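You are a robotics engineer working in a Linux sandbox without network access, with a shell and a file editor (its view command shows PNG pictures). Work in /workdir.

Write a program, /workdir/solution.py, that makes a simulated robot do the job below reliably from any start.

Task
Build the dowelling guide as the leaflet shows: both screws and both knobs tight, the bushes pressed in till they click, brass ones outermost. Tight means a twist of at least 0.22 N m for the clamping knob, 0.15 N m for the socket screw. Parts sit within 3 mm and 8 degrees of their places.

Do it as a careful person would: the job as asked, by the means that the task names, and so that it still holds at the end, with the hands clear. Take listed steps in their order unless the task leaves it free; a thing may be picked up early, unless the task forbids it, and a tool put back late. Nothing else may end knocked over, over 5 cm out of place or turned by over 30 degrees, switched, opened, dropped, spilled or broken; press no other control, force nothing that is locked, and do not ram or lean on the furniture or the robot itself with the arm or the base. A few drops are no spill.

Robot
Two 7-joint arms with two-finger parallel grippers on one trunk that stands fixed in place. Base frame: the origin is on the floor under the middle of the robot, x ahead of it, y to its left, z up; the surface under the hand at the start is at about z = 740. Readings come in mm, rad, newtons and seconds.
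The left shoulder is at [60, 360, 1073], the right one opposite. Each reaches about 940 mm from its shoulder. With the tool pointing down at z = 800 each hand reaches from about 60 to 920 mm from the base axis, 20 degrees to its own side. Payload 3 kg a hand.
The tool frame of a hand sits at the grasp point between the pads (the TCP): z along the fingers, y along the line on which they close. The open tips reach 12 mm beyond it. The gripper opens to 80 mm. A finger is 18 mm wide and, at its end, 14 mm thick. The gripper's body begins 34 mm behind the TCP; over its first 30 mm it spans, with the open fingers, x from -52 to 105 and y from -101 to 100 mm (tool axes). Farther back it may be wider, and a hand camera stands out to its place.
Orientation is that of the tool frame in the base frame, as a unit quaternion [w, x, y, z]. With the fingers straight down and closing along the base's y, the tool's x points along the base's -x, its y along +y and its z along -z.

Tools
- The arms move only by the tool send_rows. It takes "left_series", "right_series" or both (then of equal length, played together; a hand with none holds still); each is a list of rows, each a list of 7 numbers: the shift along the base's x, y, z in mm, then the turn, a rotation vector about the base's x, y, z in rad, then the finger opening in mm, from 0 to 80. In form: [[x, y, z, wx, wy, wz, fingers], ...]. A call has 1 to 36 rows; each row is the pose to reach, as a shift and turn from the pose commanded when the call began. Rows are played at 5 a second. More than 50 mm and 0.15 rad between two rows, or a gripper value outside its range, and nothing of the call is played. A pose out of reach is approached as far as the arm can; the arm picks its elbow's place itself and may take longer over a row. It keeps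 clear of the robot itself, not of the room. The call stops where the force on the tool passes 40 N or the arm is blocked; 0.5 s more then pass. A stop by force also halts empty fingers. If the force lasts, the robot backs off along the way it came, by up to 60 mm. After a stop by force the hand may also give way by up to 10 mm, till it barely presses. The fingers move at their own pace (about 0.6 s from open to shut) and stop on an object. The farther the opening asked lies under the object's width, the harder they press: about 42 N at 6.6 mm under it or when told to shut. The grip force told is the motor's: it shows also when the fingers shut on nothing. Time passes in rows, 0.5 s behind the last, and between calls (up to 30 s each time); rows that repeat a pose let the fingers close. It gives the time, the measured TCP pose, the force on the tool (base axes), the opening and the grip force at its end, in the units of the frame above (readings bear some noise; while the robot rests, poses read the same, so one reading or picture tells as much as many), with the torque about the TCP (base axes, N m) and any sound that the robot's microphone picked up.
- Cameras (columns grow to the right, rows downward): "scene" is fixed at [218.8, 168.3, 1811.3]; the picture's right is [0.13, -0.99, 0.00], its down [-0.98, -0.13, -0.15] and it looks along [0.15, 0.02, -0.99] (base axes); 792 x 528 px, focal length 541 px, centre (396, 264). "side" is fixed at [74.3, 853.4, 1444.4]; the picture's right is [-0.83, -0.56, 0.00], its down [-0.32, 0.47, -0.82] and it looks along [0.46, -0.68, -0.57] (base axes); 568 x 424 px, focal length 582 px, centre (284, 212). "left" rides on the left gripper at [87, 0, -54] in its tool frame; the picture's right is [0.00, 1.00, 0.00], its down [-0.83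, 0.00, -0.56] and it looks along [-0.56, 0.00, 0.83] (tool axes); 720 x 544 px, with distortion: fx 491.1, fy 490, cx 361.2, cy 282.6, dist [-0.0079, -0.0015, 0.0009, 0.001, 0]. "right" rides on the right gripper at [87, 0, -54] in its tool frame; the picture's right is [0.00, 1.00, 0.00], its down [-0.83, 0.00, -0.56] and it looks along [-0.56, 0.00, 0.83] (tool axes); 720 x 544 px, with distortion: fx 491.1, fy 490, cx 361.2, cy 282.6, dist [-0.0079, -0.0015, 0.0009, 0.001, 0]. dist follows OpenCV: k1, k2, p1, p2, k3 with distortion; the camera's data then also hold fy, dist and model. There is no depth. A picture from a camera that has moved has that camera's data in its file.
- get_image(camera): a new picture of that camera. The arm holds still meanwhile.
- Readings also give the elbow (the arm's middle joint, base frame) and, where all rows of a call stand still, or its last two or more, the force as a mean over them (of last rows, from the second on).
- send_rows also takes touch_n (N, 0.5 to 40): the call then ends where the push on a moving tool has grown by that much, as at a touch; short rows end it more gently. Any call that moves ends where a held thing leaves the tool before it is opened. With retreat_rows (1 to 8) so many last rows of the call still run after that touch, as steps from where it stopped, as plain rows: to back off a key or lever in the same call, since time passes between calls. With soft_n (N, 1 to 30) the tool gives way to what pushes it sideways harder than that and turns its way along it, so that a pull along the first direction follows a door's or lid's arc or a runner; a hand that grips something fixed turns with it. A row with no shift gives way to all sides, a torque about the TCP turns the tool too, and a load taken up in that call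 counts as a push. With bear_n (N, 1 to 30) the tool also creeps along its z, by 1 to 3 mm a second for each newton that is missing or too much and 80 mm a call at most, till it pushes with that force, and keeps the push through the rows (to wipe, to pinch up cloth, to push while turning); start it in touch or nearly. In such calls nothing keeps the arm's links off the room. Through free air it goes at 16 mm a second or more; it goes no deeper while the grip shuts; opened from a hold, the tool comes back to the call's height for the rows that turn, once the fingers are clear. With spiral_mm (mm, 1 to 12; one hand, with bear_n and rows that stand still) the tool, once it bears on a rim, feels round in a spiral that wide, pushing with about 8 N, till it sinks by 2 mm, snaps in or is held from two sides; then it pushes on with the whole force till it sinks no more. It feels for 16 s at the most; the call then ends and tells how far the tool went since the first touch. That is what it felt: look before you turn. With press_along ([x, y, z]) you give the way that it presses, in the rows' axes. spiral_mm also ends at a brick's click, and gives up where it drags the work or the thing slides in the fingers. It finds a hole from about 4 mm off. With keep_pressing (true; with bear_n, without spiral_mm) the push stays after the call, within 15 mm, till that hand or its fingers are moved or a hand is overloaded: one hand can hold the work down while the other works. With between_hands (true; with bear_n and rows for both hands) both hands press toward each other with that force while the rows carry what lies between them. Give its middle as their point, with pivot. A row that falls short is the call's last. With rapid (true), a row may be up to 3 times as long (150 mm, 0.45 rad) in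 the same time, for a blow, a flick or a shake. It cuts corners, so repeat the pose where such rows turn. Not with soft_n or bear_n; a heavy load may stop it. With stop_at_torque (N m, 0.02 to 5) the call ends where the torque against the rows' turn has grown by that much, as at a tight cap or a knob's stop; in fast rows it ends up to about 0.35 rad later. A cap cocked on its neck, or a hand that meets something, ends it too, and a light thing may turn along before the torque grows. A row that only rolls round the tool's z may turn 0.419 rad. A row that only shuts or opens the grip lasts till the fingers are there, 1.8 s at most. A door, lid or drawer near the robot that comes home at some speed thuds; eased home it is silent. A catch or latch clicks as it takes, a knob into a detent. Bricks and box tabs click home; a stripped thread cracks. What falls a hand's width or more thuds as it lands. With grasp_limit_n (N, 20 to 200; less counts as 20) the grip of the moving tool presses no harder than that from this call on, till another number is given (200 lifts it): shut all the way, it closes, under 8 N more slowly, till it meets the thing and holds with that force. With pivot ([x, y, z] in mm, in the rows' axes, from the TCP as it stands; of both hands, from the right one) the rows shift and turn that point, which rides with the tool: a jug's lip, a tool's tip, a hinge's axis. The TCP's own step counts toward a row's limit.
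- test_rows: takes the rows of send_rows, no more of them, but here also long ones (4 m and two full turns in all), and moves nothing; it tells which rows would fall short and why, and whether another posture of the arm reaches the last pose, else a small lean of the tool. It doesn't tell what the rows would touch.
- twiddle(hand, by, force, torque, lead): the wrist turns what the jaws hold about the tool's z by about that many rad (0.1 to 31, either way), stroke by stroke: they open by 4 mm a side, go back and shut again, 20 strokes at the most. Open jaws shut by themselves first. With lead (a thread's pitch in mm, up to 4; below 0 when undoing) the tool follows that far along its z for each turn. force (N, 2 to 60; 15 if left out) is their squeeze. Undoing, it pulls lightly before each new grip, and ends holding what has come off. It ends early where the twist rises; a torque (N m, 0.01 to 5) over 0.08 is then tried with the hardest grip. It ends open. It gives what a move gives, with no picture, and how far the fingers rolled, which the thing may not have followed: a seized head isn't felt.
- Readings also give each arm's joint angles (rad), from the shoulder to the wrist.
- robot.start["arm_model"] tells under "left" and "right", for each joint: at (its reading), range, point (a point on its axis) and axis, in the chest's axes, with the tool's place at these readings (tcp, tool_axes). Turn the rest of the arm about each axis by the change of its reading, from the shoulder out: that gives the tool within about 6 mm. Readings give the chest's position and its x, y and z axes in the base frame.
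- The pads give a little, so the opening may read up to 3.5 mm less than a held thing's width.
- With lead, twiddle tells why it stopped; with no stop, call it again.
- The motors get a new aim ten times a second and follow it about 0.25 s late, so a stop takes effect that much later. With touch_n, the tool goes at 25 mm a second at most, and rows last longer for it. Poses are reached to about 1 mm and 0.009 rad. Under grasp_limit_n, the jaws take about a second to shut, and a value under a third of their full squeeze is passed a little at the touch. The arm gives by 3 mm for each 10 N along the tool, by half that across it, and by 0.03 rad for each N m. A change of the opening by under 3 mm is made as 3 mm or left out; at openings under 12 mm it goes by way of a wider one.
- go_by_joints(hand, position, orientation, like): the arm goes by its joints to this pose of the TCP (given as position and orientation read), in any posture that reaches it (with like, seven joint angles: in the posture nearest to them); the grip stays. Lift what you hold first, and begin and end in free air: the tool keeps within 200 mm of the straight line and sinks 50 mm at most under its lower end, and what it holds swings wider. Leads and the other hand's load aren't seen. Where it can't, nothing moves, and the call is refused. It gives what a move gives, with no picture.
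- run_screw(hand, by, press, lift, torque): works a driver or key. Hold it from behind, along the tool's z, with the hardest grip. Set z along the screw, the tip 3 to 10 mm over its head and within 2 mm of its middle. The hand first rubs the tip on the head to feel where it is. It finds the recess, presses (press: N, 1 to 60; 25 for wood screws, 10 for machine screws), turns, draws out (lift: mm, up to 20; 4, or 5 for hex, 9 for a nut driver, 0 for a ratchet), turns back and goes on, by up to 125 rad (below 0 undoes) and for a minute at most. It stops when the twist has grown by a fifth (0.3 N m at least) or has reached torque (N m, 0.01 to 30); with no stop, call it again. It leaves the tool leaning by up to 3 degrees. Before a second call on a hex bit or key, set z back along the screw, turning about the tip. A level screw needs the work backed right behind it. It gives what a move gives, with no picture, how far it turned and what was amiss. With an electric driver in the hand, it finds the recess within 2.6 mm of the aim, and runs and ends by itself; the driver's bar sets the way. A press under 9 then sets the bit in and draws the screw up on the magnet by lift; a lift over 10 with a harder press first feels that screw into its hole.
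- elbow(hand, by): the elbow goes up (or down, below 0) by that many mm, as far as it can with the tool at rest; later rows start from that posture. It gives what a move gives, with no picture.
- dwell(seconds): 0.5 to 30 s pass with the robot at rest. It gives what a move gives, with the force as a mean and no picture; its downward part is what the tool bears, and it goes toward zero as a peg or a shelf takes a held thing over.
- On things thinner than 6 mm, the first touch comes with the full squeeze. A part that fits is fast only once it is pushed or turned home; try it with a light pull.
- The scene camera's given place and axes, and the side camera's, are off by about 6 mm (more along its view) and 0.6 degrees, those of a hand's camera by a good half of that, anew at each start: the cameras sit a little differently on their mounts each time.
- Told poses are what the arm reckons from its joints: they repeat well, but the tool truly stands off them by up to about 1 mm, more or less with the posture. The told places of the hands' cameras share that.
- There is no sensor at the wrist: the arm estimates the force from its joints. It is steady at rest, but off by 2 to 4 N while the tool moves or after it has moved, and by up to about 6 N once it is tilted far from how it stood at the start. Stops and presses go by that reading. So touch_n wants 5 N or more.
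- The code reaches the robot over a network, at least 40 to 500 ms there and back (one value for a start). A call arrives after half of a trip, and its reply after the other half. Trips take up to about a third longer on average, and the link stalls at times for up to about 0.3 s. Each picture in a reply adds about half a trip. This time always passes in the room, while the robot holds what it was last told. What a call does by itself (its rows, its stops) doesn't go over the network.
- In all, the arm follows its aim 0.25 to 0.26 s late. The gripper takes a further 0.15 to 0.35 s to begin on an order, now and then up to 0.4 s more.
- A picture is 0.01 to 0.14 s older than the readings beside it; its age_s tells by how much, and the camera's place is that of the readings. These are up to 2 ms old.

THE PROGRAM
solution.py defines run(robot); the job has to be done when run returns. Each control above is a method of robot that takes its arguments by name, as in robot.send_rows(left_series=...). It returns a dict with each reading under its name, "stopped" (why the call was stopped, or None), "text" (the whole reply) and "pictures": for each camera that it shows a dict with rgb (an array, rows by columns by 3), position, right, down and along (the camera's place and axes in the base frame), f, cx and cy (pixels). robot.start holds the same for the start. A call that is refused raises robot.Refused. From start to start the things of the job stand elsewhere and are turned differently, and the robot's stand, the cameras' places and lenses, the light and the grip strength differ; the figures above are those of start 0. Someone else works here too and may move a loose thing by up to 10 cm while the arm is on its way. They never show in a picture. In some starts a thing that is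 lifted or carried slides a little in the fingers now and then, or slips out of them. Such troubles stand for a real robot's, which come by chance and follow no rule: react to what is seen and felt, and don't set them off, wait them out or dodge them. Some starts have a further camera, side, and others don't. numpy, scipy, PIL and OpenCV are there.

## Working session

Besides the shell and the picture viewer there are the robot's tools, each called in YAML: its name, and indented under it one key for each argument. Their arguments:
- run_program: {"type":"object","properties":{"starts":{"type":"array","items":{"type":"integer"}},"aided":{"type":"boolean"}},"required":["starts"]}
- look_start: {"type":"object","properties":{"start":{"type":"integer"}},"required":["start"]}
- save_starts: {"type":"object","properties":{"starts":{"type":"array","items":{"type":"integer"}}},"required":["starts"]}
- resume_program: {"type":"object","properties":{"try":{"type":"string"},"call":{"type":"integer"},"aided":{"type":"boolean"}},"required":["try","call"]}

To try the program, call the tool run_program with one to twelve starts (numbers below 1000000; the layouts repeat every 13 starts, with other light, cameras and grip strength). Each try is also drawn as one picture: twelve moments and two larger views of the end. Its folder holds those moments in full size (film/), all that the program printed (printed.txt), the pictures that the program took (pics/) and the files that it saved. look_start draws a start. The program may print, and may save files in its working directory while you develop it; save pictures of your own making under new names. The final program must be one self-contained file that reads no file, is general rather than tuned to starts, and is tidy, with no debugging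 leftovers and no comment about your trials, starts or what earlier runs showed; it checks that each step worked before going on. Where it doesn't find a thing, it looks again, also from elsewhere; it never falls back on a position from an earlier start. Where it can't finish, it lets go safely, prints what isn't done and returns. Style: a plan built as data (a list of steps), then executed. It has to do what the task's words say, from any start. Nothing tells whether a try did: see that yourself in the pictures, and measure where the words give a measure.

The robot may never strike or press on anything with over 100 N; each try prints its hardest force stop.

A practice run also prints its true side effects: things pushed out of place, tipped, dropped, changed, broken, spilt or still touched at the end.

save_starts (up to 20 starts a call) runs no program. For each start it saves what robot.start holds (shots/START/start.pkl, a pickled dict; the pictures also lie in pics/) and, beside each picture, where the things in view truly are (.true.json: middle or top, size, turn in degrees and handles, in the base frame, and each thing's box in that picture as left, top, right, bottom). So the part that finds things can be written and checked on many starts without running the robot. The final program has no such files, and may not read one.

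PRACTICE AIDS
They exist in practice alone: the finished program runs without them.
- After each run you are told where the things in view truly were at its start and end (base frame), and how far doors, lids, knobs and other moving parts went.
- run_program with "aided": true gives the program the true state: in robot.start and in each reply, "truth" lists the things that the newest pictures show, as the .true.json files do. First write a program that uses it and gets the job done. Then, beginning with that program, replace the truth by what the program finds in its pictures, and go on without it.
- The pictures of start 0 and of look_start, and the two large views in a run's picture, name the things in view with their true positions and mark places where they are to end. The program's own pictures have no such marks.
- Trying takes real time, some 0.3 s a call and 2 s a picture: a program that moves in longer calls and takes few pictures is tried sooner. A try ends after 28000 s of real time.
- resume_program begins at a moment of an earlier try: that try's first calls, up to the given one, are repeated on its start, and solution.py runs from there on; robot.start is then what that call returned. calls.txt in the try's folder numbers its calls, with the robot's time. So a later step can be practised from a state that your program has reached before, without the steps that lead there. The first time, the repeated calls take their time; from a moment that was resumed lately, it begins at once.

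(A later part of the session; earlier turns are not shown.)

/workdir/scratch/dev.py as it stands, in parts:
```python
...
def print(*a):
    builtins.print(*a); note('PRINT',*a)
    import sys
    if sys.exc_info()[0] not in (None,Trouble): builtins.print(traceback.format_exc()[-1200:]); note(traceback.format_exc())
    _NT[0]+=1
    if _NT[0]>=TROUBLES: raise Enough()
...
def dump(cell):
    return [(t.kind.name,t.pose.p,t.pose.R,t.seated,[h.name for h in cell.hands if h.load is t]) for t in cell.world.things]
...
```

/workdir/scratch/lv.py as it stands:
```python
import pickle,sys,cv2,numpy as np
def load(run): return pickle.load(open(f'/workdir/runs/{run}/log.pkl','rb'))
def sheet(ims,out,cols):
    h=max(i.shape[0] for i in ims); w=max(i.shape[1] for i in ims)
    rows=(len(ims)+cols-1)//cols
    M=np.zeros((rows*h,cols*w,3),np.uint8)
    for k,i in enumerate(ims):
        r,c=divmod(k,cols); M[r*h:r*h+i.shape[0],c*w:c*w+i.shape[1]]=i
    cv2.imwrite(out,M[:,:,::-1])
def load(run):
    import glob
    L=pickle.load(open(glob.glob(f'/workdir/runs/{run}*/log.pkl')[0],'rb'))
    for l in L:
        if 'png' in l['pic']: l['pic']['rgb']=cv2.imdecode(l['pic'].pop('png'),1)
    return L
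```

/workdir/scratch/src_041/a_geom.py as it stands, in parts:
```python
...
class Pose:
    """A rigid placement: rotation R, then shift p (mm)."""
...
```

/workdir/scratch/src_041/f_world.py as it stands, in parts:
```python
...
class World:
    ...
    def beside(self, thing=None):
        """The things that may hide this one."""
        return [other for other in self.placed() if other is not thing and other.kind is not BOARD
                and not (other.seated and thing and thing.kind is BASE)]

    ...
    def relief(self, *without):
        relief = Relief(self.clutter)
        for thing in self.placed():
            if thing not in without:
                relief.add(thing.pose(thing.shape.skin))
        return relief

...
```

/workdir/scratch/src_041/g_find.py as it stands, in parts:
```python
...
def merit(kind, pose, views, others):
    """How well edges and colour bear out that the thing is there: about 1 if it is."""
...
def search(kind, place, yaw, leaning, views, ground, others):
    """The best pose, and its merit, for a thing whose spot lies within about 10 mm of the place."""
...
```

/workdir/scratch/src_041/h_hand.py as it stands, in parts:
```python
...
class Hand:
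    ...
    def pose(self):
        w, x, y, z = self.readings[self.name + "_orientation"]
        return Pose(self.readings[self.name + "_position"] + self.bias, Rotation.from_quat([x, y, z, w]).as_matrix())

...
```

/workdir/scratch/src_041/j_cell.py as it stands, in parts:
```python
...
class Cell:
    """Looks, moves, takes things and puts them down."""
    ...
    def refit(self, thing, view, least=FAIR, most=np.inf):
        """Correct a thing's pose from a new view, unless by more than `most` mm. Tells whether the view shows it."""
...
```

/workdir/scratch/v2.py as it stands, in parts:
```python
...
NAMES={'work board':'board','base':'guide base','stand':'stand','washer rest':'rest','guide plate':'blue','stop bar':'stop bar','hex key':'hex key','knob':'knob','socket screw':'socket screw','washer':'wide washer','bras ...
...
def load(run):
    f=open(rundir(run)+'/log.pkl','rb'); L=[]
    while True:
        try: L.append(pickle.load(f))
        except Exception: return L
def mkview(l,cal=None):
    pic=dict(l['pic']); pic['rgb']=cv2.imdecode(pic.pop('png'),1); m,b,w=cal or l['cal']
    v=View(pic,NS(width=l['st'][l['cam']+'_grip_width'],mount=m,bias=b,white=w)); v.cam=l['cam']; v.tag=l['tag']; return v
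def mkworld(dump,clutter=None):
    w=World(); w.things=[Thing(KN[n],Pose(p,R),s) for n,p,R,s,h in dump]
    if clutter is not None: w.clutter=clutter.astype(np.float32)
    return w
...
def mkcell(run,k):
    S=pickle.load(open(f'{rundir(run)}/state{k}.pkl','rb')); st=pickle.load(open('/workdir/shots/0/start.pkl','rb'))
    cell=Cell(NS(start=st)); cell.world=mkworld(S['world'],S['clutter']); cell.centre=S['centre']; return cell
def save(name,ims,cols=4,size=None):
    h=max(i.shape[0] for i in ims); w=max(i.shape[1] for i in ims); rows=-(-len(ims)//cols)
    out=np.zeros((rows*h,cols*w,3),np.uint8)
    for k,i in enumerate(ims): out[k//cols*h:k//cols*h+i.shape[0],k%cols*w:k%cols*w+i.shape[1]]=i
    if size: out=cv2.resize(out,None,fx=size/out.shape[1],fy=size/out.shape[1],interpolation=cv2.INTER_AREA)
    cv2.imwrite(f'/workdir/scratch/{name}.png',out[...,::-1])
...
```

```bash
cd /workdir; grep -n "#48[0-9] pic\|#49[0-9] pic" runs/041_start153/trace.txt; cat > scratch/z1.py <<'EOF'
exec(open('/workdir/scratch/v2.py').read())
L=load('041_start153')
ks=[70,71]+[i for i,l in enumerate(L) if 484<=l['n']<=492][:2]
cell=mkcell('041_start153',2)
h=cell.relief().heights
sub=h[380-60:680-60, -330+620:-130+620]
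im=cv2.applyColorMap(np.clip((sub-740)*4,0,255).astype(np.uint8),cv2.COLORMAP_TURBO)[...,::-1]
im=cv2.resize(im.transpose(1,0,2)[::-1].copy(),None,fx=2.4,fy=2.4,interpolation=cv2.INTER_NEAREST)
print([ (y,round(float(h[510-60,y+620]))) for y in range(-290,-190,4)])
save('o',[mkview(L[k]).rgb for k in ks[:3]]+[im],2)
EOF
timeout 200 python3 scratch/z1.py
```

```text
559:   #484 pic 144 right inspect
562:   #488 pic 145 right inspect
565:   #492 pic 146 right inspect
572:   #496 pic 147 right photograph
574:   #498 pic 148 right photograph
[(-290, 773), (-286, 772), (-282, 772), (-278, 772), (-274, 771), (-270, 772), (-266, 772), (-262, 772), (-258, 772), (-254, 773), (-250, 773), (-246, 773), (-242, 740), (-238, 740), (-234, 740), (-230, 743), (-226, 752), (-222, 743), (-218, 743), (-214, 752), (-210, 752), (-206, 752), (-202, 752), (-198, 774), (-194, 774)]
```

View /workdir/scratch/o.png

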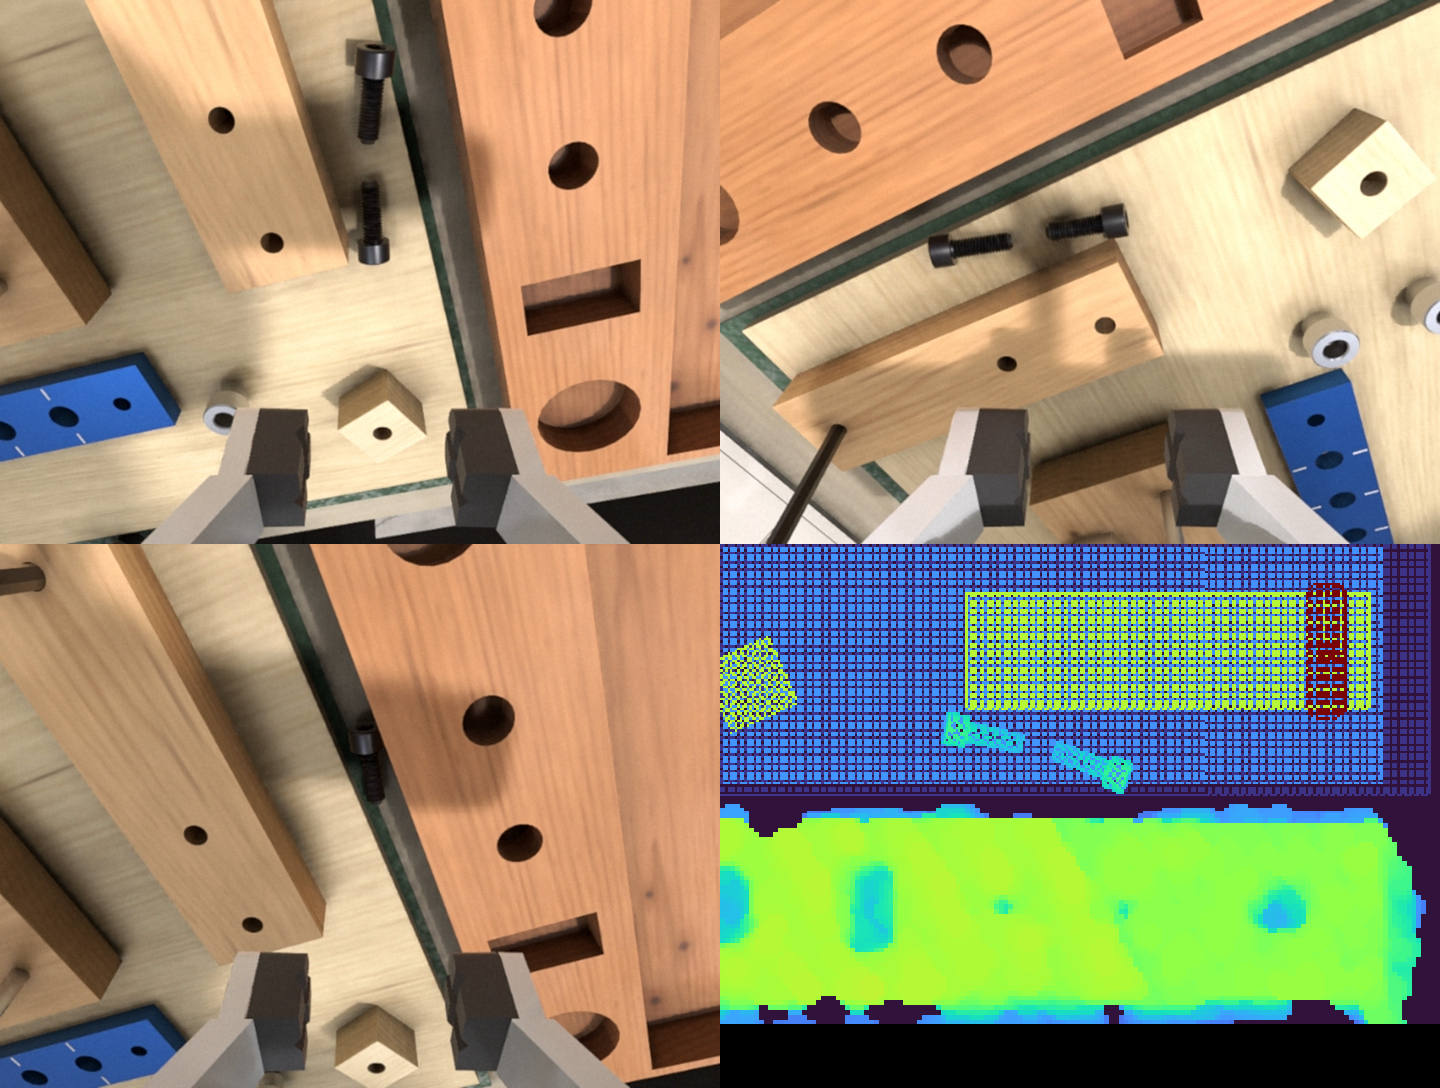

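```bash
cd /workdir; cat > scratch/z2.py <<'EOF'
import re,glob
for f in sorted(glob.glob('/workdir/runs/0[2-4]*_start*/trace.txt')):
    L=open(f).read().split('\n'); run=f.split('/')[3]; step=''
    if int(run[:3])<28: continue
    for i,l in enumerate(L):
        if l.startswith('STEP'): step=l[5:30]
        if l.startswith('plan_drag') and '()' not in l:
            prev=[x for x in L[i-3:i] if x.startswith('plan_pick')]
            costs=[re.sub(r' p\[.*?\]| yaw -?\d+| moved.*','',x[10:]) for x in prev]
            sl=[x for x in L[i:i+14] if "'touch_n': 25" in x]
            F=re.search(r'F\[.*?\]',sl[0])[0] if sl else ''
            print(run,step,'|',costs[:2],re.search(r'shift \[.*?\]',l)[0],F)
EOF
python3 scratch/z2.py | cut -c1-250
```

```text
029_start53 4 set a socket screw in t | ['NONE'] shift [-100.    0.    0.] F[6.0, 0.8, 10.3]
029_start56 4 set a socket screw in t | ['NONE'] shift [-100.    0.    0.] F[-1.1, -0.5, -1.5]
029_start58 4 set a socket screw in t | ['NONE'] shift [-54.2   9.6   0. ] F[0.3, 0.6, 1.5]
029_start58 4 set a socket screw in t | ['NONE'] shift [-55.   0.   0.] F[4.1, 3.9, 6.1]
029_start62 1 lay the stop bar in the | ['NONE'] shift [ 9.7 55.1  0. ] F[-1.2, -4.7, 4.9]
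029_start62 1 lay the stop bar in the | ['NONE'] shift [  0. 100.   0.] F[0.2, -4.0, 6.1]
029_start62 4 set a socket screw in t | ['NONE'] shift [-55.   0.   0.] F[1.0, 0.5, -2.0]
031_start66 4 set a socket screw in t | ['NONE'] shift [-100.    0.    0.] F[-0.1, 1.4, 2.4]
031_start69 4 set a socket screw in t | ['NONE'] shift [-100.    0.    0.] F[-2.0, -1.0, -1.8]
031_start71 4 set a socket screw in t | ['NONE'] shift [-55.   0.   0.] F[3.2, 0.7, 6.1]
031_start75 1 lay the stop bar in the | ['NONE'] shift [  0. 100.   0.] F[1.0, -2.4, 4.8]
031_start75 2 set a socket screw in t | ['cost 110.5 left lean 8 held[-0.  14.2 16. ] psi 90 w 32 o 52', 'cost 123.0 right lean 23 held[-0.8 15.1 16. ] psi 90 w 32 o 45'] shift [-55.   0.   0.] F[0.1, 1.0, -2.2]
031_start75 4 set a socket screw in t | ['cost 101.0 right lean 1 held[-0.  11.2 16. ] psi 90 w 32 o 41'] shift [-98.5  17.4   0. ] F[3.4, -0.2, 4.3]
032_start79 1 lay the stop bar in the | ['NONE'] shift [  0. 100.   0.] F[1.8, -5.2, 6.0]
032_start79 4 set a socket screw in t | ['NONE'] shift [-100.    0.    0.] F[3.7, -2.2, 4.3]
032_start81 2 set a socket screw in t | ['cost 103.5 right lean 37 held[ 3.5 13.  12.9] psi 120 w 8 o 28'] shift [ -4.9 -27.6   0. ] F[-0.1, 1.2, 4.2]
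032_start82 4 set a socket screw in t | ['NONE'] shift [-100.    0.    0.] F[0.5, -1.0, -1.6]
032_start84 4 set a socket screw in t | ['NONE'] shift [-55.   0.   0.] F[6.4, -0.3, 9.0]
033_start88 1 lay the stop bar in the | ['NONE'] shift [-6.  16.5  0. ] F[2.3, -4.2, 5.2]
033_start90 4 set a socket screw in t | ['cost 141.9 left lean 11 held[-6.9 13.8 16. ] psi 90 w 32 o 48'] shift [-34.2 -94.    0. ] F[-1.7, 2.5, -1.2]
033_start94 2 set a socket screw in t | ['cost 105.8 right lean 36 held[ 2.8 10.3 27.6] psi 120 w 13 o 33', 'cost 101.9 right lean 26 held[ 3.  11.2 28.9] psi 60 w 13 o 18'] shift [ -0. -55.   0.] F[0.5, 0.6, 0.5]
033_start94 2 set a socket screw in t | ['cost 105.8 right lean 36 held[ 2.8 10.3 27.6] psi 120 w 13 o 33', 'cost 104.6 left lean 31 held[ 0.  10.3 34.5] psi 112 w 13 o 18'] shift [ -9.6 -54.2   0. ] F[-1.0, 0.2, -1.4]
033_start94 4 set a socket screw in t | ['cost 102.6 right lean 37 held[ 2.5  9.5 28.1] psi 120 w 13 o 33'] shift [ -3.5 -19.7   0. ] F[-3.0, 0.3, 13.0]
034_start100 1 drop hex key call 57 t  | ['NONE'] shift [ 0.  41.8  0. ] F[-0.2, 0.9, 4.3]
034_start100 3 drop hex key call 403 t | ['NONE'] shift [-5.3 30.3  0. ] F[0.6, 0.4, 0.0]
034_start100 3 drop hex key call 403 t | ['NONE'] shift [ 0. 22.  0.] F[0.3, -2.2, 8.0]
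034_start95 3 drop hex key call 249 t | ['NONE'] shift [  0. 100.   0.] F[-0.6, -2.9, 2.5]
034_start95 3 drop hex key call 249 t | ['NONE'] shift [  0. 100.   0.] F[0.3, -2.9, 4.4]
034_start95 3 drop hex key call 249 t | ['NONE'] shift [  0. 100.   0.] F[0.6, -1.3, 1.5]
034_start95 3 drop hex key call 249 t | ['NONE'] shift [  0. 100.   0.] F[-0.2, -1.5, 6.0]
034_start95 3 drop hex key call 249 t | ['NONE'] shift [ 6.3 35.5  0. ] F[0.8, -2.8, 6.4]
034_start95 3 drop hex key call 249 t | ['NONE'] shift [  0. 100.   0.] F[1.2, 0.3, 5.8]
035_start106 7 drop hex key call 479 t | ['cost 109.7 left lean 3 held[-12.2   0.   65.9] psi 98 w 6.4 o 18.4'] shift [26.   4.6  0. ] F[-2.2, -1.4, 6.3]
037_start110 4 set a socket screw in t | ['NONE'] shift [-54.2   9.6   0. ] F[1.1, -1.6, 0.2]
037_start114 1 lay the stop bar in the | ['NONE'] shift [  0. 100.   0.] F[2.1, -3.9, 4.9]
037_start114 2 set a socket screw in t | ['cost 135.4 left lean 7 held[-0.  14.2 16. ] psi 90 w 32 o 52', 'cost 139.2 right lean 11 held[-1.8 13.5 16. ] psi 90 w 32 o 45'] shift [-55.   0.   0.] F[0.4, -1.3, 0.7]
037_start114 4 set a socket screw in t | ['cost 100.6 right lean 0 held[-0.  11.2 16. ] psi 90 w 32 o 41'] shift [-98.5  17.4   0. ] F[3.0, 0.2, 8.3]
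037_start114 21 press a brass bush in  | ['NONE'] shift [  0. 100.   0.] F[2.7, -5.3, 4.4]
037_start114 21 press a brass bush in  | ['NONE'] shift [  0. 100.   0.] F[0.1, 0.8, -2.1]
037_start114 21 press a brass bush in  | ['NONE'] shift [  -0. -100.    0.] F[0.5, 4.2, 3.3]
037_start114 21 press a brass bush in  | ['NONE'] shift [  0. 100.   0.] F[0.4, -4.2, 5.2]
037_start114 21 press a brass bush in  | ['NONE'] shift [  -0. -100.    0.] F[1.6, 0.8, -0.7]
037_start114 21 press a brass bush in  | ['NONE'] shift [ 0. 55.  0.] F[2.0, -2.4, 2.5]
037_start114 21 press a brass bush in  | ['cost 113.0 left lean 7 held[ 2.8 10.3 -2.5] psi 90 w 14 o 23'] shift [  -0. -100.    0.] F[0.3, 1.4, 0.5]
037_start114 21 press a brass bush in  | ['cost 113.5 left lean 10 held[ 3.  11.1 -3.6] psi 83 w 14 o 23'] shift [  -0. -100.    0.] F[-0.1, 3.4, 6.5]
038_start118 4 set a socket screw in t | ['NONE'] shift [-100.    0.    0.] F[-0.8, 0.6, -1.6]
038_start120 2 set a socket screw in t | ['cost 109.4 right lean 35 held[ 2.9 10.7 30.3] psi 120 w 13 o 29', 'cost 100.6 right lean 20 held[ 2.9 10.8 27.2] psi 67 w 13 o 18'] shift [ -0. -55.   0.] F[0.5, 2.0, 0.4]
038_start120 4 set a socket screw in t | ['cost 102.5 right lean 36 held[ 2.5  9.5 28.1] psi 120 w 13 o 33'] shift [ -2.3 -13.    0. ] F[-2.9, 3.2, 10.8]
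038_start121 4 set a socket screw in t | ['NONE'] shift [-100.    0.    0.] F[0.4, -0.5, 0.7]
038_start121 4 set a socket screw in t | ['NONE'] shift [-100.    0.    0.] F[2.1, 0.2, 1.0]
038_start127 1 lay the stop bar in the | ['NONE'] shift [  0. 100.   0.] F[-0.9, 0.8, 5.5]
038_start127 2 set a socket screw in t | ['cost 111.5 right lean 23 held[ 4.5 15.2 16. ] psi 90 w 32 o 52', 'cost 139.4 right lean 16 held[-0.9 13.2 16. ] psi 90 w 32 o 45'] shift [-54.2  -9.6   0. ] F[0.7, 1.4, -0.5]
038_start127 4 set a socket screw in t | ['cost 102.4 left lean 7 held[-1.4 10.5 16. ] psi 90 w 32 o 41'] shift [-98.5  17.4   0. ] F[4.1, -1.9, 5.9]
040_start133 4 set a socket screw in t | ['cost 105.5 right lean 37 held[ 2.5  9.5 28.1] psi 120 w 13 o 29'] shift [ -4.9 -27.6   0. ] F[-4.9, 2.6, 11.5]
040_start134 2 set a socket screw in t | ['NONE', 'cost 105.3 right lean 30 held[-4.9 11.5 16. ] psi 90 w 32 o 52'] shift [18.8 51.7  0. ] F[-1.5, -1.4, 0.6]
040_start134 2 set a socket screw in t | ['NONE', 'NONE'] shift [-100.    0.    0.] F[0.6, 0.1, 1.3]
040_start134 4 set a socket screw in t | ['NONE'] shift [-9.7 55.1  0. ] F[-2.2, -2.3, -0.5]
040_start134 4 set a socket screw in t | ['NONE'] shift [-8.3 47.3  0. ] F[-1.2, -0.3, -0.4]
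040_start140 1 lay the stop bar in the | ['NONE'] shift [  0. 100.   0.] F[-0.1, -2.6, 4.8]
040_start140 2 set a socket screw in t | ['cost 111.5 right lean 30 held[ 0.3 14.6 16. ] psi 90 w 32 o 48', 'cost 110.6 right lean 17 held[-0.7 12.2 16. ] psi 90 w 32 o 45'] shift [-55.   0.   0.] F[4.9, -1.3, 8.8]
041_start144 4 set a socket screw in t | ['NONE'] shift [-100.    0.    0.] F[1.0, 1.1, 0.3]
041_start146 4 set a socket screw in t | ['cost 112.3 right lean 38 held[ 0.  11.9 29.8] psi 120 w 13 o 25'] shift [ -4.2 -23.6   0. ] F[3.3, -1.4, 13.5]
041_start146 16 set a knob on its stud | ['cost 120.5 right lean 9 held[-5.   0.  26.5] psi 52 w 37.6 o 50.6'] shift [-23.6   4.2   0. ] F[1.0, 0.8, 0.4]
041_start147 4 set a socket screw in t | ['NONE'] shift [-100.    0.    0.] F[0.5, 1.3, 0.4]
041_start147 4 set a socket screw in t | ['cost 109.3 left lean 30 held[ 0.  11.6 30.6] psi 52 w 13 o 22'] shift [-15.8   2.8   0. ] F[1.4, 1.2, 7.3]
041_start148 4 set a socket screw in t | ['NONE'] shift [  0. 100.   0.] F[0.2, 1.3, -1.1]
041_start148 4 set a socket screw in t | ['NONE'] shift [17.4 98.5  0. ] F[-0.6, -0.9, -1.8]
041_start149 4 set a socket screw in t | ['NONE'] shift [-100.    0.    0.] F[3.7, 1.5, 6.3]
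041_start153 1 lay the stop bar in the | ['NONE'] shift [  0. 100.   0.] F[0.9, -5.1, 4.4]
041_start153 2 set a socket screw in t | ['cost 111.6 right lean 24 held[ 4.5 15.2 16. ] psi 90 w 32 o 52', 'cost 147.3 right lean 30 held[-0.2 15.4 16. ] psi 90 w 32 o 45'] shift [-13.9   8.    0. ] F[0.6, -3.7, 5.0]
041_start153 2 set a socket screw in t | ['cost 106.9 left lean 7 held[-1.7  6.5 40.1] psi 75 w 13 o 26', 'cost 144.5 right lean 23 held[-0.5 14.2 16. ] psi 90 w 32 o 45'] shift [54.2 -9.6  0. ] F[-3.3, -0.1, 5.3]
041_start153 4 set a socket screw in t | ['NONE'] shift [-48.   0.   0.] F[1.6, -0.8, 3.2]
041_start153 4 set a socket screw in t | ['NONE'] shift [-98.5  17.4   0. ] F[12.6, -8.7, 13.8]
```

```bash
cd /workdir; cat > scratch/z3.py <<'EOF'
import re,glob,collections
rows=[]
for f in sorted(glob.glob('/workdir/runs/0[2-4]*_start*/trace.txt')):
    L=open(f).read().split('\n'); run=f.split('/')[3]; step=''
    if int(run[:3])<31: continue
    plans=[]
    for i,l in enumerate(L):
        if l.startswith('STEP'): step=l[5:32]
        if l.startswith('plan_pick cost'):
            plans=(plans if L[i-1].startswith('plan_pick') else [])+[l]
        if re.search(r'pic \d+ \w+ approach',l) and plans:
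            p=min(plans,key=lambda x:float(x.split()[2])); out='?'
            for x in L[i+1:i+25]:
                if x.startswith('PRINT'): out='FAIL '+x.split(': ',1)[1][:50]; break
                if x.startswith('refit_load') and 'RAISED' not in x: out='ok'; break
                if x.startswith(('plan_pick','inspect')): out='re'; break
            if out!='re': rows.append((float(p.split()[2]),run,step,re.sub(r' p\[.*?\]| yaw -?\d+| moved.*','',p[10:]),out))
for lo,hi in ((0,20),(20,30),(30,50),(50,70),(70,90),(90,100),(100,120),(120,300)):
    R=[r for r in rows if lo<=r[0]<hi]; print(lo,hi,len(R),sum(r[4]!='ok' for r in R))
for r in sorted(rows):
    if r[0]>=95 or (r[4]!='ok' and 'slipped' not in r[4]): print(*r[1:])
EOF
python3 scratch/z3.py | cut -c1-200
```

```text
0 20 709 22
20 30 77 16
30 50 115 6
50 70 73 5
70 90 35 5
90 100 41 4
100 120 7 0
120 300 0 0
033_start89 16 set a knob on its stud c cost 1.2 left lean 0 held[ 0.   0.  23.7] psi 0 w 37.6 o 49.6 FAIL the knob is no longer where it was
033_start91 16 set a knob on its stud c cost 1.2 right lean 0 held[ 0.   0.  23.7] psi 0 w 37.6 o 49.6 FAIL the knob is no longer where it was
033_start94 18 press a brass bush in ca cost 7.2 left lean 0 held[ 0.6  2.4 24. ] psi 0 w 19.8 o 31.8 FAIL the brass bush is no longer where it was
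032_start83 20 press a steel bush in ca cost 7.5 left lean 0 held[ 0.  0. 24.] psi 0 w 19.8 o 31.8 FAIL the steel bush is no longer where it was
032_start83 19 press a steel bush in ca cost 7.6 right lean 0 held[ 0.  0. 24.] psi 0 w 19.8 o 31.8 FAIL the steel bush is no longer where it was
031_start77 16 set a knob on its stud c cost 8.1 right lean 8 held[ 0.   0.  27.7] psi 0 w 37.6 o 53.6 FAIL the knob does not sit in the fingers as it should
035_start105 4 drop washer call 269 t 42 cost 8.8 left lean 7 held[0.9 0.  7.6] psi 8 w 24 o 36 FAIL the washer is no longer where it was
035_start105 4 drop washer call 269 t 42 cost 8.8 left lean 7 held[0.9 0.  7.6] psi 8 w 24 o 36 FAIL the washer is no longer where it was
035_start105 4 drop washer call 269 t 42 cost 8.8 left lean 7 held[0.9 0.  7.6] psi 8 w 24 o 36 FAIL the washer is no longer where it was
035_start105 4 drop washer call 269 t 42 cost 8.8 left lean 7 held[0.9 0.  7.6] psi 8 w 24 o 36 FAIL the washer is no longer where it was
035_start105 4 drop washer call 269 t 42 cost 8.8 left lean 7 held[0.9 0.  7.6] psi 8 w 24 o 36 FAIL the washer is no longer where it was
035_start105 4 drop washer call 269 t 42 cost 8.8 left lean 7 held[0.9 0.  7.6] psi 8 w 24 o 36 FAIL the washer is no longer where it was
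035_start105 4 drop washer call 269 t 42 cost 8.8 left lean 7 held[0.9 0.  7.6] psi 8 w 24 o 36 FAIL the washer is no longer where it was
035_start103 9 drop washer call 761 t 12 cost 25.7 right lean 0 held[-2.5 -0.  12.7] psi 0 w 24 o 36 FAIL the washer is no longer where it was
035_start103 9 drop washer call 761 t 12 cost 25.7 right lean 0 held[-2.5 -0.  12.7] psi 0 w 24 o 36 FAIL the washer is no longer where it was
035_start103 9 drop washer call 761 t 12 cost 25.7 right lean 0 held[-2.5 -0.  12.7] psi 0 w 24 o 36 FAIL the washer is no longer where it was
035_start103 9 drop washer call 761 t 12 cost 25.7 right lean 0 held[-2.5 -0.  12.7] psi 0 w 24 o 36 FAIL the washer is no longer where it was
035_start103 9 drop washer call 761 t 12 cost 25.7 right lean 0 held[-2.5 -0.  12.7] psi 0 w 24 o 36 FAIL the washer is no longer where it was
035_start103 9 drop washer call 761 t 12 cost 25.7 right lean 0 held[-2.5 -0.  12.7] psi 0 w 24 o 36 FAIL the washer is no longer where it was
035_start103 9 drop washer call 761 t 12 cost 25.7 right lean 0 held[-2.5 -0.  12.7] psi 0 w 24 o 36 FAIL the washer is no longer where it was
035_start101 1 drop washer call 57 t 77. cost 26.2 right lean 0 held[ 2.5  0.  12.7] psi 0 w 24 o 36 FAIL the washer is no longer where it was
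035_start101 1 drop washer call 57 t 77. cost 28.3 left lean 0 held[ 2.5 -0.  12.7] psi 0 w 24 o 32 FAIL the washer is no longer where it was
035_start101 1 drop washer call 57 t 77. cost 28.3 left lean 0 held[ 2.5 -0.  12.7] psi 0 w 24 o 32 FAIL the washer is no longer where it was
035_start101 1 drop washer call 57 t 77. cost 29.6 left lean 0 held[ 5.  -0.  12.7] psi 0 w 24 o 32 FAIL the washer is no longer where it was
035_start101 1 drop washer call 57 t 77. cost 29.6 left lean 0 held[ 5.  -0.  12.7] psi 0 w 24 o 32 FAIL the washer is no longer where it was
035_start101 1 drop washer call 57 t 77. cost 29.6 left lean 0 held[ 5.  -0.  12.7] psi 0 w 24 o 32 FAIL the washer is no longer where it was
035_start101 1 drop washer call 57 t 77. cost 29.6 left lean 0 held[ 5.  -0.  12.7] psi 0 w 24 o 32 FAIL the washer is no longer where it was
035_start106 11 drop knob call 971 t 143 cost 44.3 right lean 15 held[-6.5  1.7  1.5] psi 90 w 18.2 o 30.2 FAIL the knob does not sit in the fingers as it should
034_start96 1 drop hex key call 57 t 70 cost 44.4 right lean 7 held[-6.6  0.  70.9] psi 83 w 6.4 o 18.4 FAIL the hex key does not sit in the fingers as it shou
040_start133 16 set a knob on its stud c cost 46.8 right lean 25 held[-6.8 11.7 19.5] psi 22 w 37.6 o 50.6 FAIL the fingers met something on their way to the knob
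034_start99 3 drop hex key call 184 t 2 cost 47.1 left lean 0 held[-5.7  0.  70. ] psi 90 w 6.4 o 18.4 FAIL the hex key does not sit in the fingers as it shou
035_start106 11 drop knob call 971 t 143 cost 47.5 right lean 0 held[-3.2  1.9  1.5] psi 90 w 18.2 o 30.2 FAIL the knob does not sit in the fingers as it should
034_start100 1 drop hex key call 57 t 84 cost 49.4 left lean 7 held[-6.3  0.  65.8] psi 83 w 6.4 o 18.4 FAIL the hex key does not sit in the fingers as it shou
034_start95 1 drop hex key call 57 t 71 cost 51.7 left lean 1 held[-7.7  0.  70. ] psi 90 w 6.4 o 14.4 FAIL the hex key does not sit in the fingers as it shou
040_start133 16 set a knob on its stud c cost 52.6 right lean 25 held[-7.  12.1 20.5] psi 22 w 37.6 o 50.6 FAIL the fingers met something on their way to the knob
040_start133 16 set a knob on its stud c cost 58.6 right lean 25 held[-7.  12.1 20.5] psi 22 w 37.6 o 50.6 FAIL the fingers met something on their way to the knob
032_start79 19 press a steel bush in ca cost 61.4 left lean 43 held[ 0.8  1.5 -7.3] psi 135 w 14 o 26 FAIL the fingers shut to 17.1 mm on the steel bush
040_start133 16 set a knob on its stud c cost 64.6 right lean 25 held[-7.2 12.4 21.4] psi 22 w 37.6 o 50.6 FAIL the fingers met something on their way to the knob
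040_start133 16 set a knob on its stud c cost 70.6 right lean 24 held[-7.2 12.4 21.4] psi 22 w 37.6 o 50.6 FAIL the fingers met something on their way to the knob
034_start98 3 drop hex key call 250 t 4 cost 74.2 right lean 5 held[  0.    0.  104.7] psi 0 w 16 o 28 FAIL the hex key does not sit in the fingers as it shou
032_start85 2 set a socket screw in the cost 75.6 left lean 8 held[ 0.  12.  13.6] psi 83 w 8 o 17 FAIL the fingers shut to 0.0 mm on the socket screw
040_start133 16 set a knob on its stud c cost 76.5 right lean 25 held[-7.  12.1 20.5] psi 22 w 37.6 o 50.6 FAIL the fingers met something on their way to the knob
034_start100 1 drop hex key call 57 t 84 cost 85.0 right lean 0 held[-5.7  0.  70. ] psi 90 w 6.4 o 18.4 FAIL the hex key does not sit in the fingers as it shou
040_start133 16 set a knob on its stud c cost 90.0 right lean 8 held[-5.6  0.  20.7] psi 52 w 37.6 o 53.6 FAIL the fingers shut to 40.3 mm on the knob
034_start99 3 drop hex key call 184 t 2 cost 90.3 right lean 8 held[-6.9  0.  64. ] psi 98 w 6.4 o 14.4 FAIL the hex key does not sit in the fingers as it shou
041_start146 16 set a knob on its stud c cost 90.7 right lean 9 held[-2.6  0.  24.6] psi 52 w 37.6 o 53.6 FAIL the fingers shut to 40.3 mm on the knob
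037_start115 4 set a socket screw in the cost 95.0 left lean 24 held[ 0.  11.7  7.9] psi 97 w 8 o 16 ok
032_start82 2 set a socket screw in the cost 95.3 right lean 0 held[-5.   7.2 16. ] psi 90 w 32 o 41 ok
040_start141 2 set a socket screw in the cost 95.4 right lean 13 held[ 2.7  9.9 26.8] psi 67 w 13 o 29 ok
037_start115 2 set a socket screw in the cost 95.6 right lean 7 held[ 6.2  8.9 16. ] psi 90 w 32 o 44 ok
038_start120 2 set a socket screw in the cost 96.6 right lean 1 held[ 0.   5.8 38.8] psi 83 w 13 o 18 ok
040_start133 16 set a knob on its stud c cost 96.9 right lean 8 held[-8.   0.  22.5] psi 52 w 37.6 o 53.6 ok
032_start80 2 set a socket screw in the cost 98.1 right lean 28 held[ 2.6  9.7 29.4] psi 52 w 13 o 29 ok
032_start85 2 set a socket screw in the cost 98.1 left lean 2 held[ 0.  10.7 33. ] psi 90 w 13 o 25 ok
033_start93 4 set a socket screw in the cost 98.1 right lean 28 held[ 2.6  9.7 29.4] psi 52 w 13 o 29 ok
038_start119 2 set a socket screw in the cost 98.2 right lean 28 held[ 2.6  9.7 29.4] psi 52 w 13 o 29 ok
041_start145 2 set a socket screw in the cost 98.2 right lean 28 held[ 2.6  9.7 29.4] psi 52 w 13 o 29 ok
032_start81 2 set a socket screw in the cost 98.3 right lean 16 held[ 2.7  9.9 30.7] psi 75 w 13 o 21 ok
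041_start146 16 set a knob on its stud c cost 99.1 right lean 9 held[-4.1  0.  22.7] psi 52 w 37.6 o 50.6 FAIL the fingers shut to 40.6 mm on the knob
041_start149 2 set a socket screw in the cost 99.1 left lean 7 held[ 3.3 12.3  8.6] psi 83 w 8 o 20 ok
031_start68 4 set a socket screw in the cost 99.4 right lean 21 held[ 3.1 11.7 27.6] psi 67 w 13 o 25 ok
037_start111 2 set a socket screw in the cost 99.8 left lean 7 held[ 3.2 11.9 11.1] psi 83 w 8 o 17 ok
035_start106 7 drop hex key call 479 t 6 cost 103.8 right lean 15 held[ -9.9 -24.8 101. ] psi 90 w 22 o 30 ok
033_start94 2 set a socket screw in the cost 104.1 right lean 8 held[ 0.  11.4 36.6] psi 98 w 13 o 25 ok
041_start147 4 set a socket screw in the cost 104.7 right lean 28 held[ 0.   8.6 34.6] psi 52 w 13 o 18 ok
041_start153 2 set a socket screw in the cost 104.7 right lean 22 held[ 7.  10.4 16. ] psi 90 w 32 o 48 ok
040_start134 4 set a socket screw in the cost 104.9 right lean 23 held[ 0.  12.1  8.8] psi 105 w 8 o 13 ok
038_start121 4 set a socket screw in the cost 110.3 left lean 30 held[-3.2 11.9 28. ] psi 52 w 13 o 22 ok
037_start114 21 press a brass bush in ca cost 111.3 right lean 8 held[ 0.  10.7 -2.5] psi 90 w 14 o 23 ok
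```

```bash
cd /workdir; sed -n 60,111p src/a_geom.py; cat > scratch/z4.py <<'EOF'
exec(open('/workdir/scratch/v2.py').read())
st=pickle.load(open('/workdir/shots/0/start.pkl','rb'))
rows=[]
for run in sys.argv[1:]:
    L=load(run)
    for i,l in enumerate(L):
        if l['tag'] not in('thread_left','aim_at','confirm') or not l['truth']: continue
        w=mkworld(l['world']); cell=Cell(NS(start=st)); cell.world=w
        for h in cell.hands: h.load=None
        if not w.all(BASE): continue
        kind,place=(PLATE,(-20,0,48)) if w.all(PLATE) and w.the(PLATE).seated else (BAR,(28,0,23))
        if not w.all(kind) or not w.the(kind).seated: continue
        if kind is BAR and any(t.seated for t in w.all(SPACER)): continue
        T=[t for t in l['truth'] if NAMES[kind.name] in t['name']]
        tcp=np.array(l['st'][l['cam']+'_position'])
        a=w.the(kind); base=w.the(BASE)
        if not T or np.linalg.norm((tcp-a.middle)[:2])>75: continue
        T=T[0]; v=mkview(l); a.pose=base.pose@Pose(place)
        seen=cell.refit(base,v); p0=a.pose
        m0=merit(kind,p0,[v],w.beside(a))
        ok=cell.refit(a,v); p1=a.pose; m1=merit(kind,p1,[v],w.beside(a))
        rows.append((run,i,kind.name,seen,ok,m0,m1,np.linalg.norm(p1.p-p0.p),np.linalg.norm((p0.p-T['centre'])[:2]),np.linalg.norm((p1.p-T['centre'])[:2])))
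pickle.dump(rows,open('/workdir/scratch/z4.pkl','wb'))
for kind in('stop bar','guide plate'):
    for lo,hi in((0,.5),(.5,1),(1,1.5),(1.5,2),(2,2.5),(2.5,4),(4,99)):
        R=[r for r in rows if r[2]==kind and r[3] and r[4] and lo<=r[7]<hi]
        if R: print(kind,lo,hi,len(R),'err base-only %.2f max %.1f | anchor %.2f max %.1f'%(np.mean([r[8] for r in R]),max(r[8] for r in R),np.mean([r[9] for r in R]),max(r[9] for r in R)))
for r in rows:
    if r[7]>1.8 or not r[3]: print(r[:5],np.round(r[5:],2))
EOF
timeout 550 python3 scratch/z4.py 041_start149 041_start146 041_start147 041_start143 041_start144 041_start145 041_start148 040_start133 040_start134 040_start138 040_start140 038_start118 038_start120 038_start121 038_start127 | head -70
```

```text
def heading(v):
    return float(np.degrees(np.arctan2(v[1], v[0])))


def wrap(degrees, period=360.0):
    return (degrees + period / 2) % period - period / 2


def lattice(*ticks):
    return np.stack(np.meshgrid(*ticks, indexing="ij"), -1)


class Pose:
    """A rigid placement: rotation R, then shift p (mm)."""

    def __init__(self, p=(0, 0, 0), R=None):
        self.p = np.array(p, float)
        self.R = np.eye(3) if R is None else np.array(R, float)

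    def __call__(self, points):
        return np.asarray(points, float) @ self.R.T + self.p

    def __matmul__(self, other):
        return Pose(self(other.p), self.R @ other.R)

    def inv(self):
        return Pose(-self.R.T @ self.p, self.R.T)

    def shifted(self, shift):
        return Pose(self.p + shift, self.R)

    def turned(self, R, about=None):
        about = self.p if about is None else np.asarray(about, float)
        return Pose(about + R @ (self.p - about), R @ self.R)

    @property
    def axis(self):
        return self.R[:, 2]

    @property
    def tilt(self):
        return angle(self.axis, Z)

    @property
    def yaw(self):
        return heading(self.R[:, 0])


def near(a, b, distance, degrees=180):
    """Whether two poses are within that distance and that turn of each other."""
    return np.linalg.norm(a.p - b.p) <= distance and np.trace(a.R @ b.R.T) >= 1 + 2 * np.cos(np.radians(degrees)) - 1e-9
stop bar 0 0.5 239 err base-only 0.66 max 1.8 | anchor 0.71 max 1.8
stop bar 0.5 1 38 err base-only 0.66 max 1.1 | anchor 0.86 max 1.7
stop bar 1 1.5 4 err base-only 0.82 max 1.7 | anchor 1.13 max 1.5
stop bar 1.5 2 13 err base-only 0.44 max 0.9 | anchor 1.96 max 2.6
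stop bar 2 2.5 2 err base-only 0.45 max 0.5 | anchor 1.70 max 1.9
guide plate 0 0.5 212 err base-only 0.65 max 1.5 | anchor 0.64 max 1.5
guide plate 0.5 1 6 err base-only 1.19 max 1.5 | anchor 0.65 max 1.0
guide plate 1 1.5 1 err base-only 0.88 max 0.9 | anchor 1.51 max 1.5
('041_start149', 45, 'stop bar', np.False_, True) [0.13 1.05 3.45 3.69 0.39]
('041_start149', 91, 'stop bar', True, True) [0.88 0.79 2.   0.36 1.86]
('041_start149', 114, 'stop bar', True, True) [0.99 0.85 1.94 0.39 1.64]
('041_start149', 117, 'stop bar', True, True) [0.77 0.85 1.88 0.76 2.63]
('041_start149', 140, 'stop bar', True, True) [0.69 0.87 1.9  0.29 2.18]
('041_start149', 163, 'stop bar', True, True) [0.82 0.86 1.97 0.31 2.27]
('041_start149', 189, 'stop bar', True, True) [0.8  0.85 1.94 0.87 2.2 ]
('041_start149', 212, 'stop bar', True, True) [0.81 0.8  1.84 0.46 1.97]
('041_start149', 215, 'stop bar', True, True) [0.87 0.85 1.84 0.27 1.72]
('041_start149', 241, 'stop bar', True, True) [0.91 0.87 2.03 0.55 1.54]
('041_start149', 264, 'stop bar', True, True) [0.9  0.81 1.87 0.48 2.27]
```

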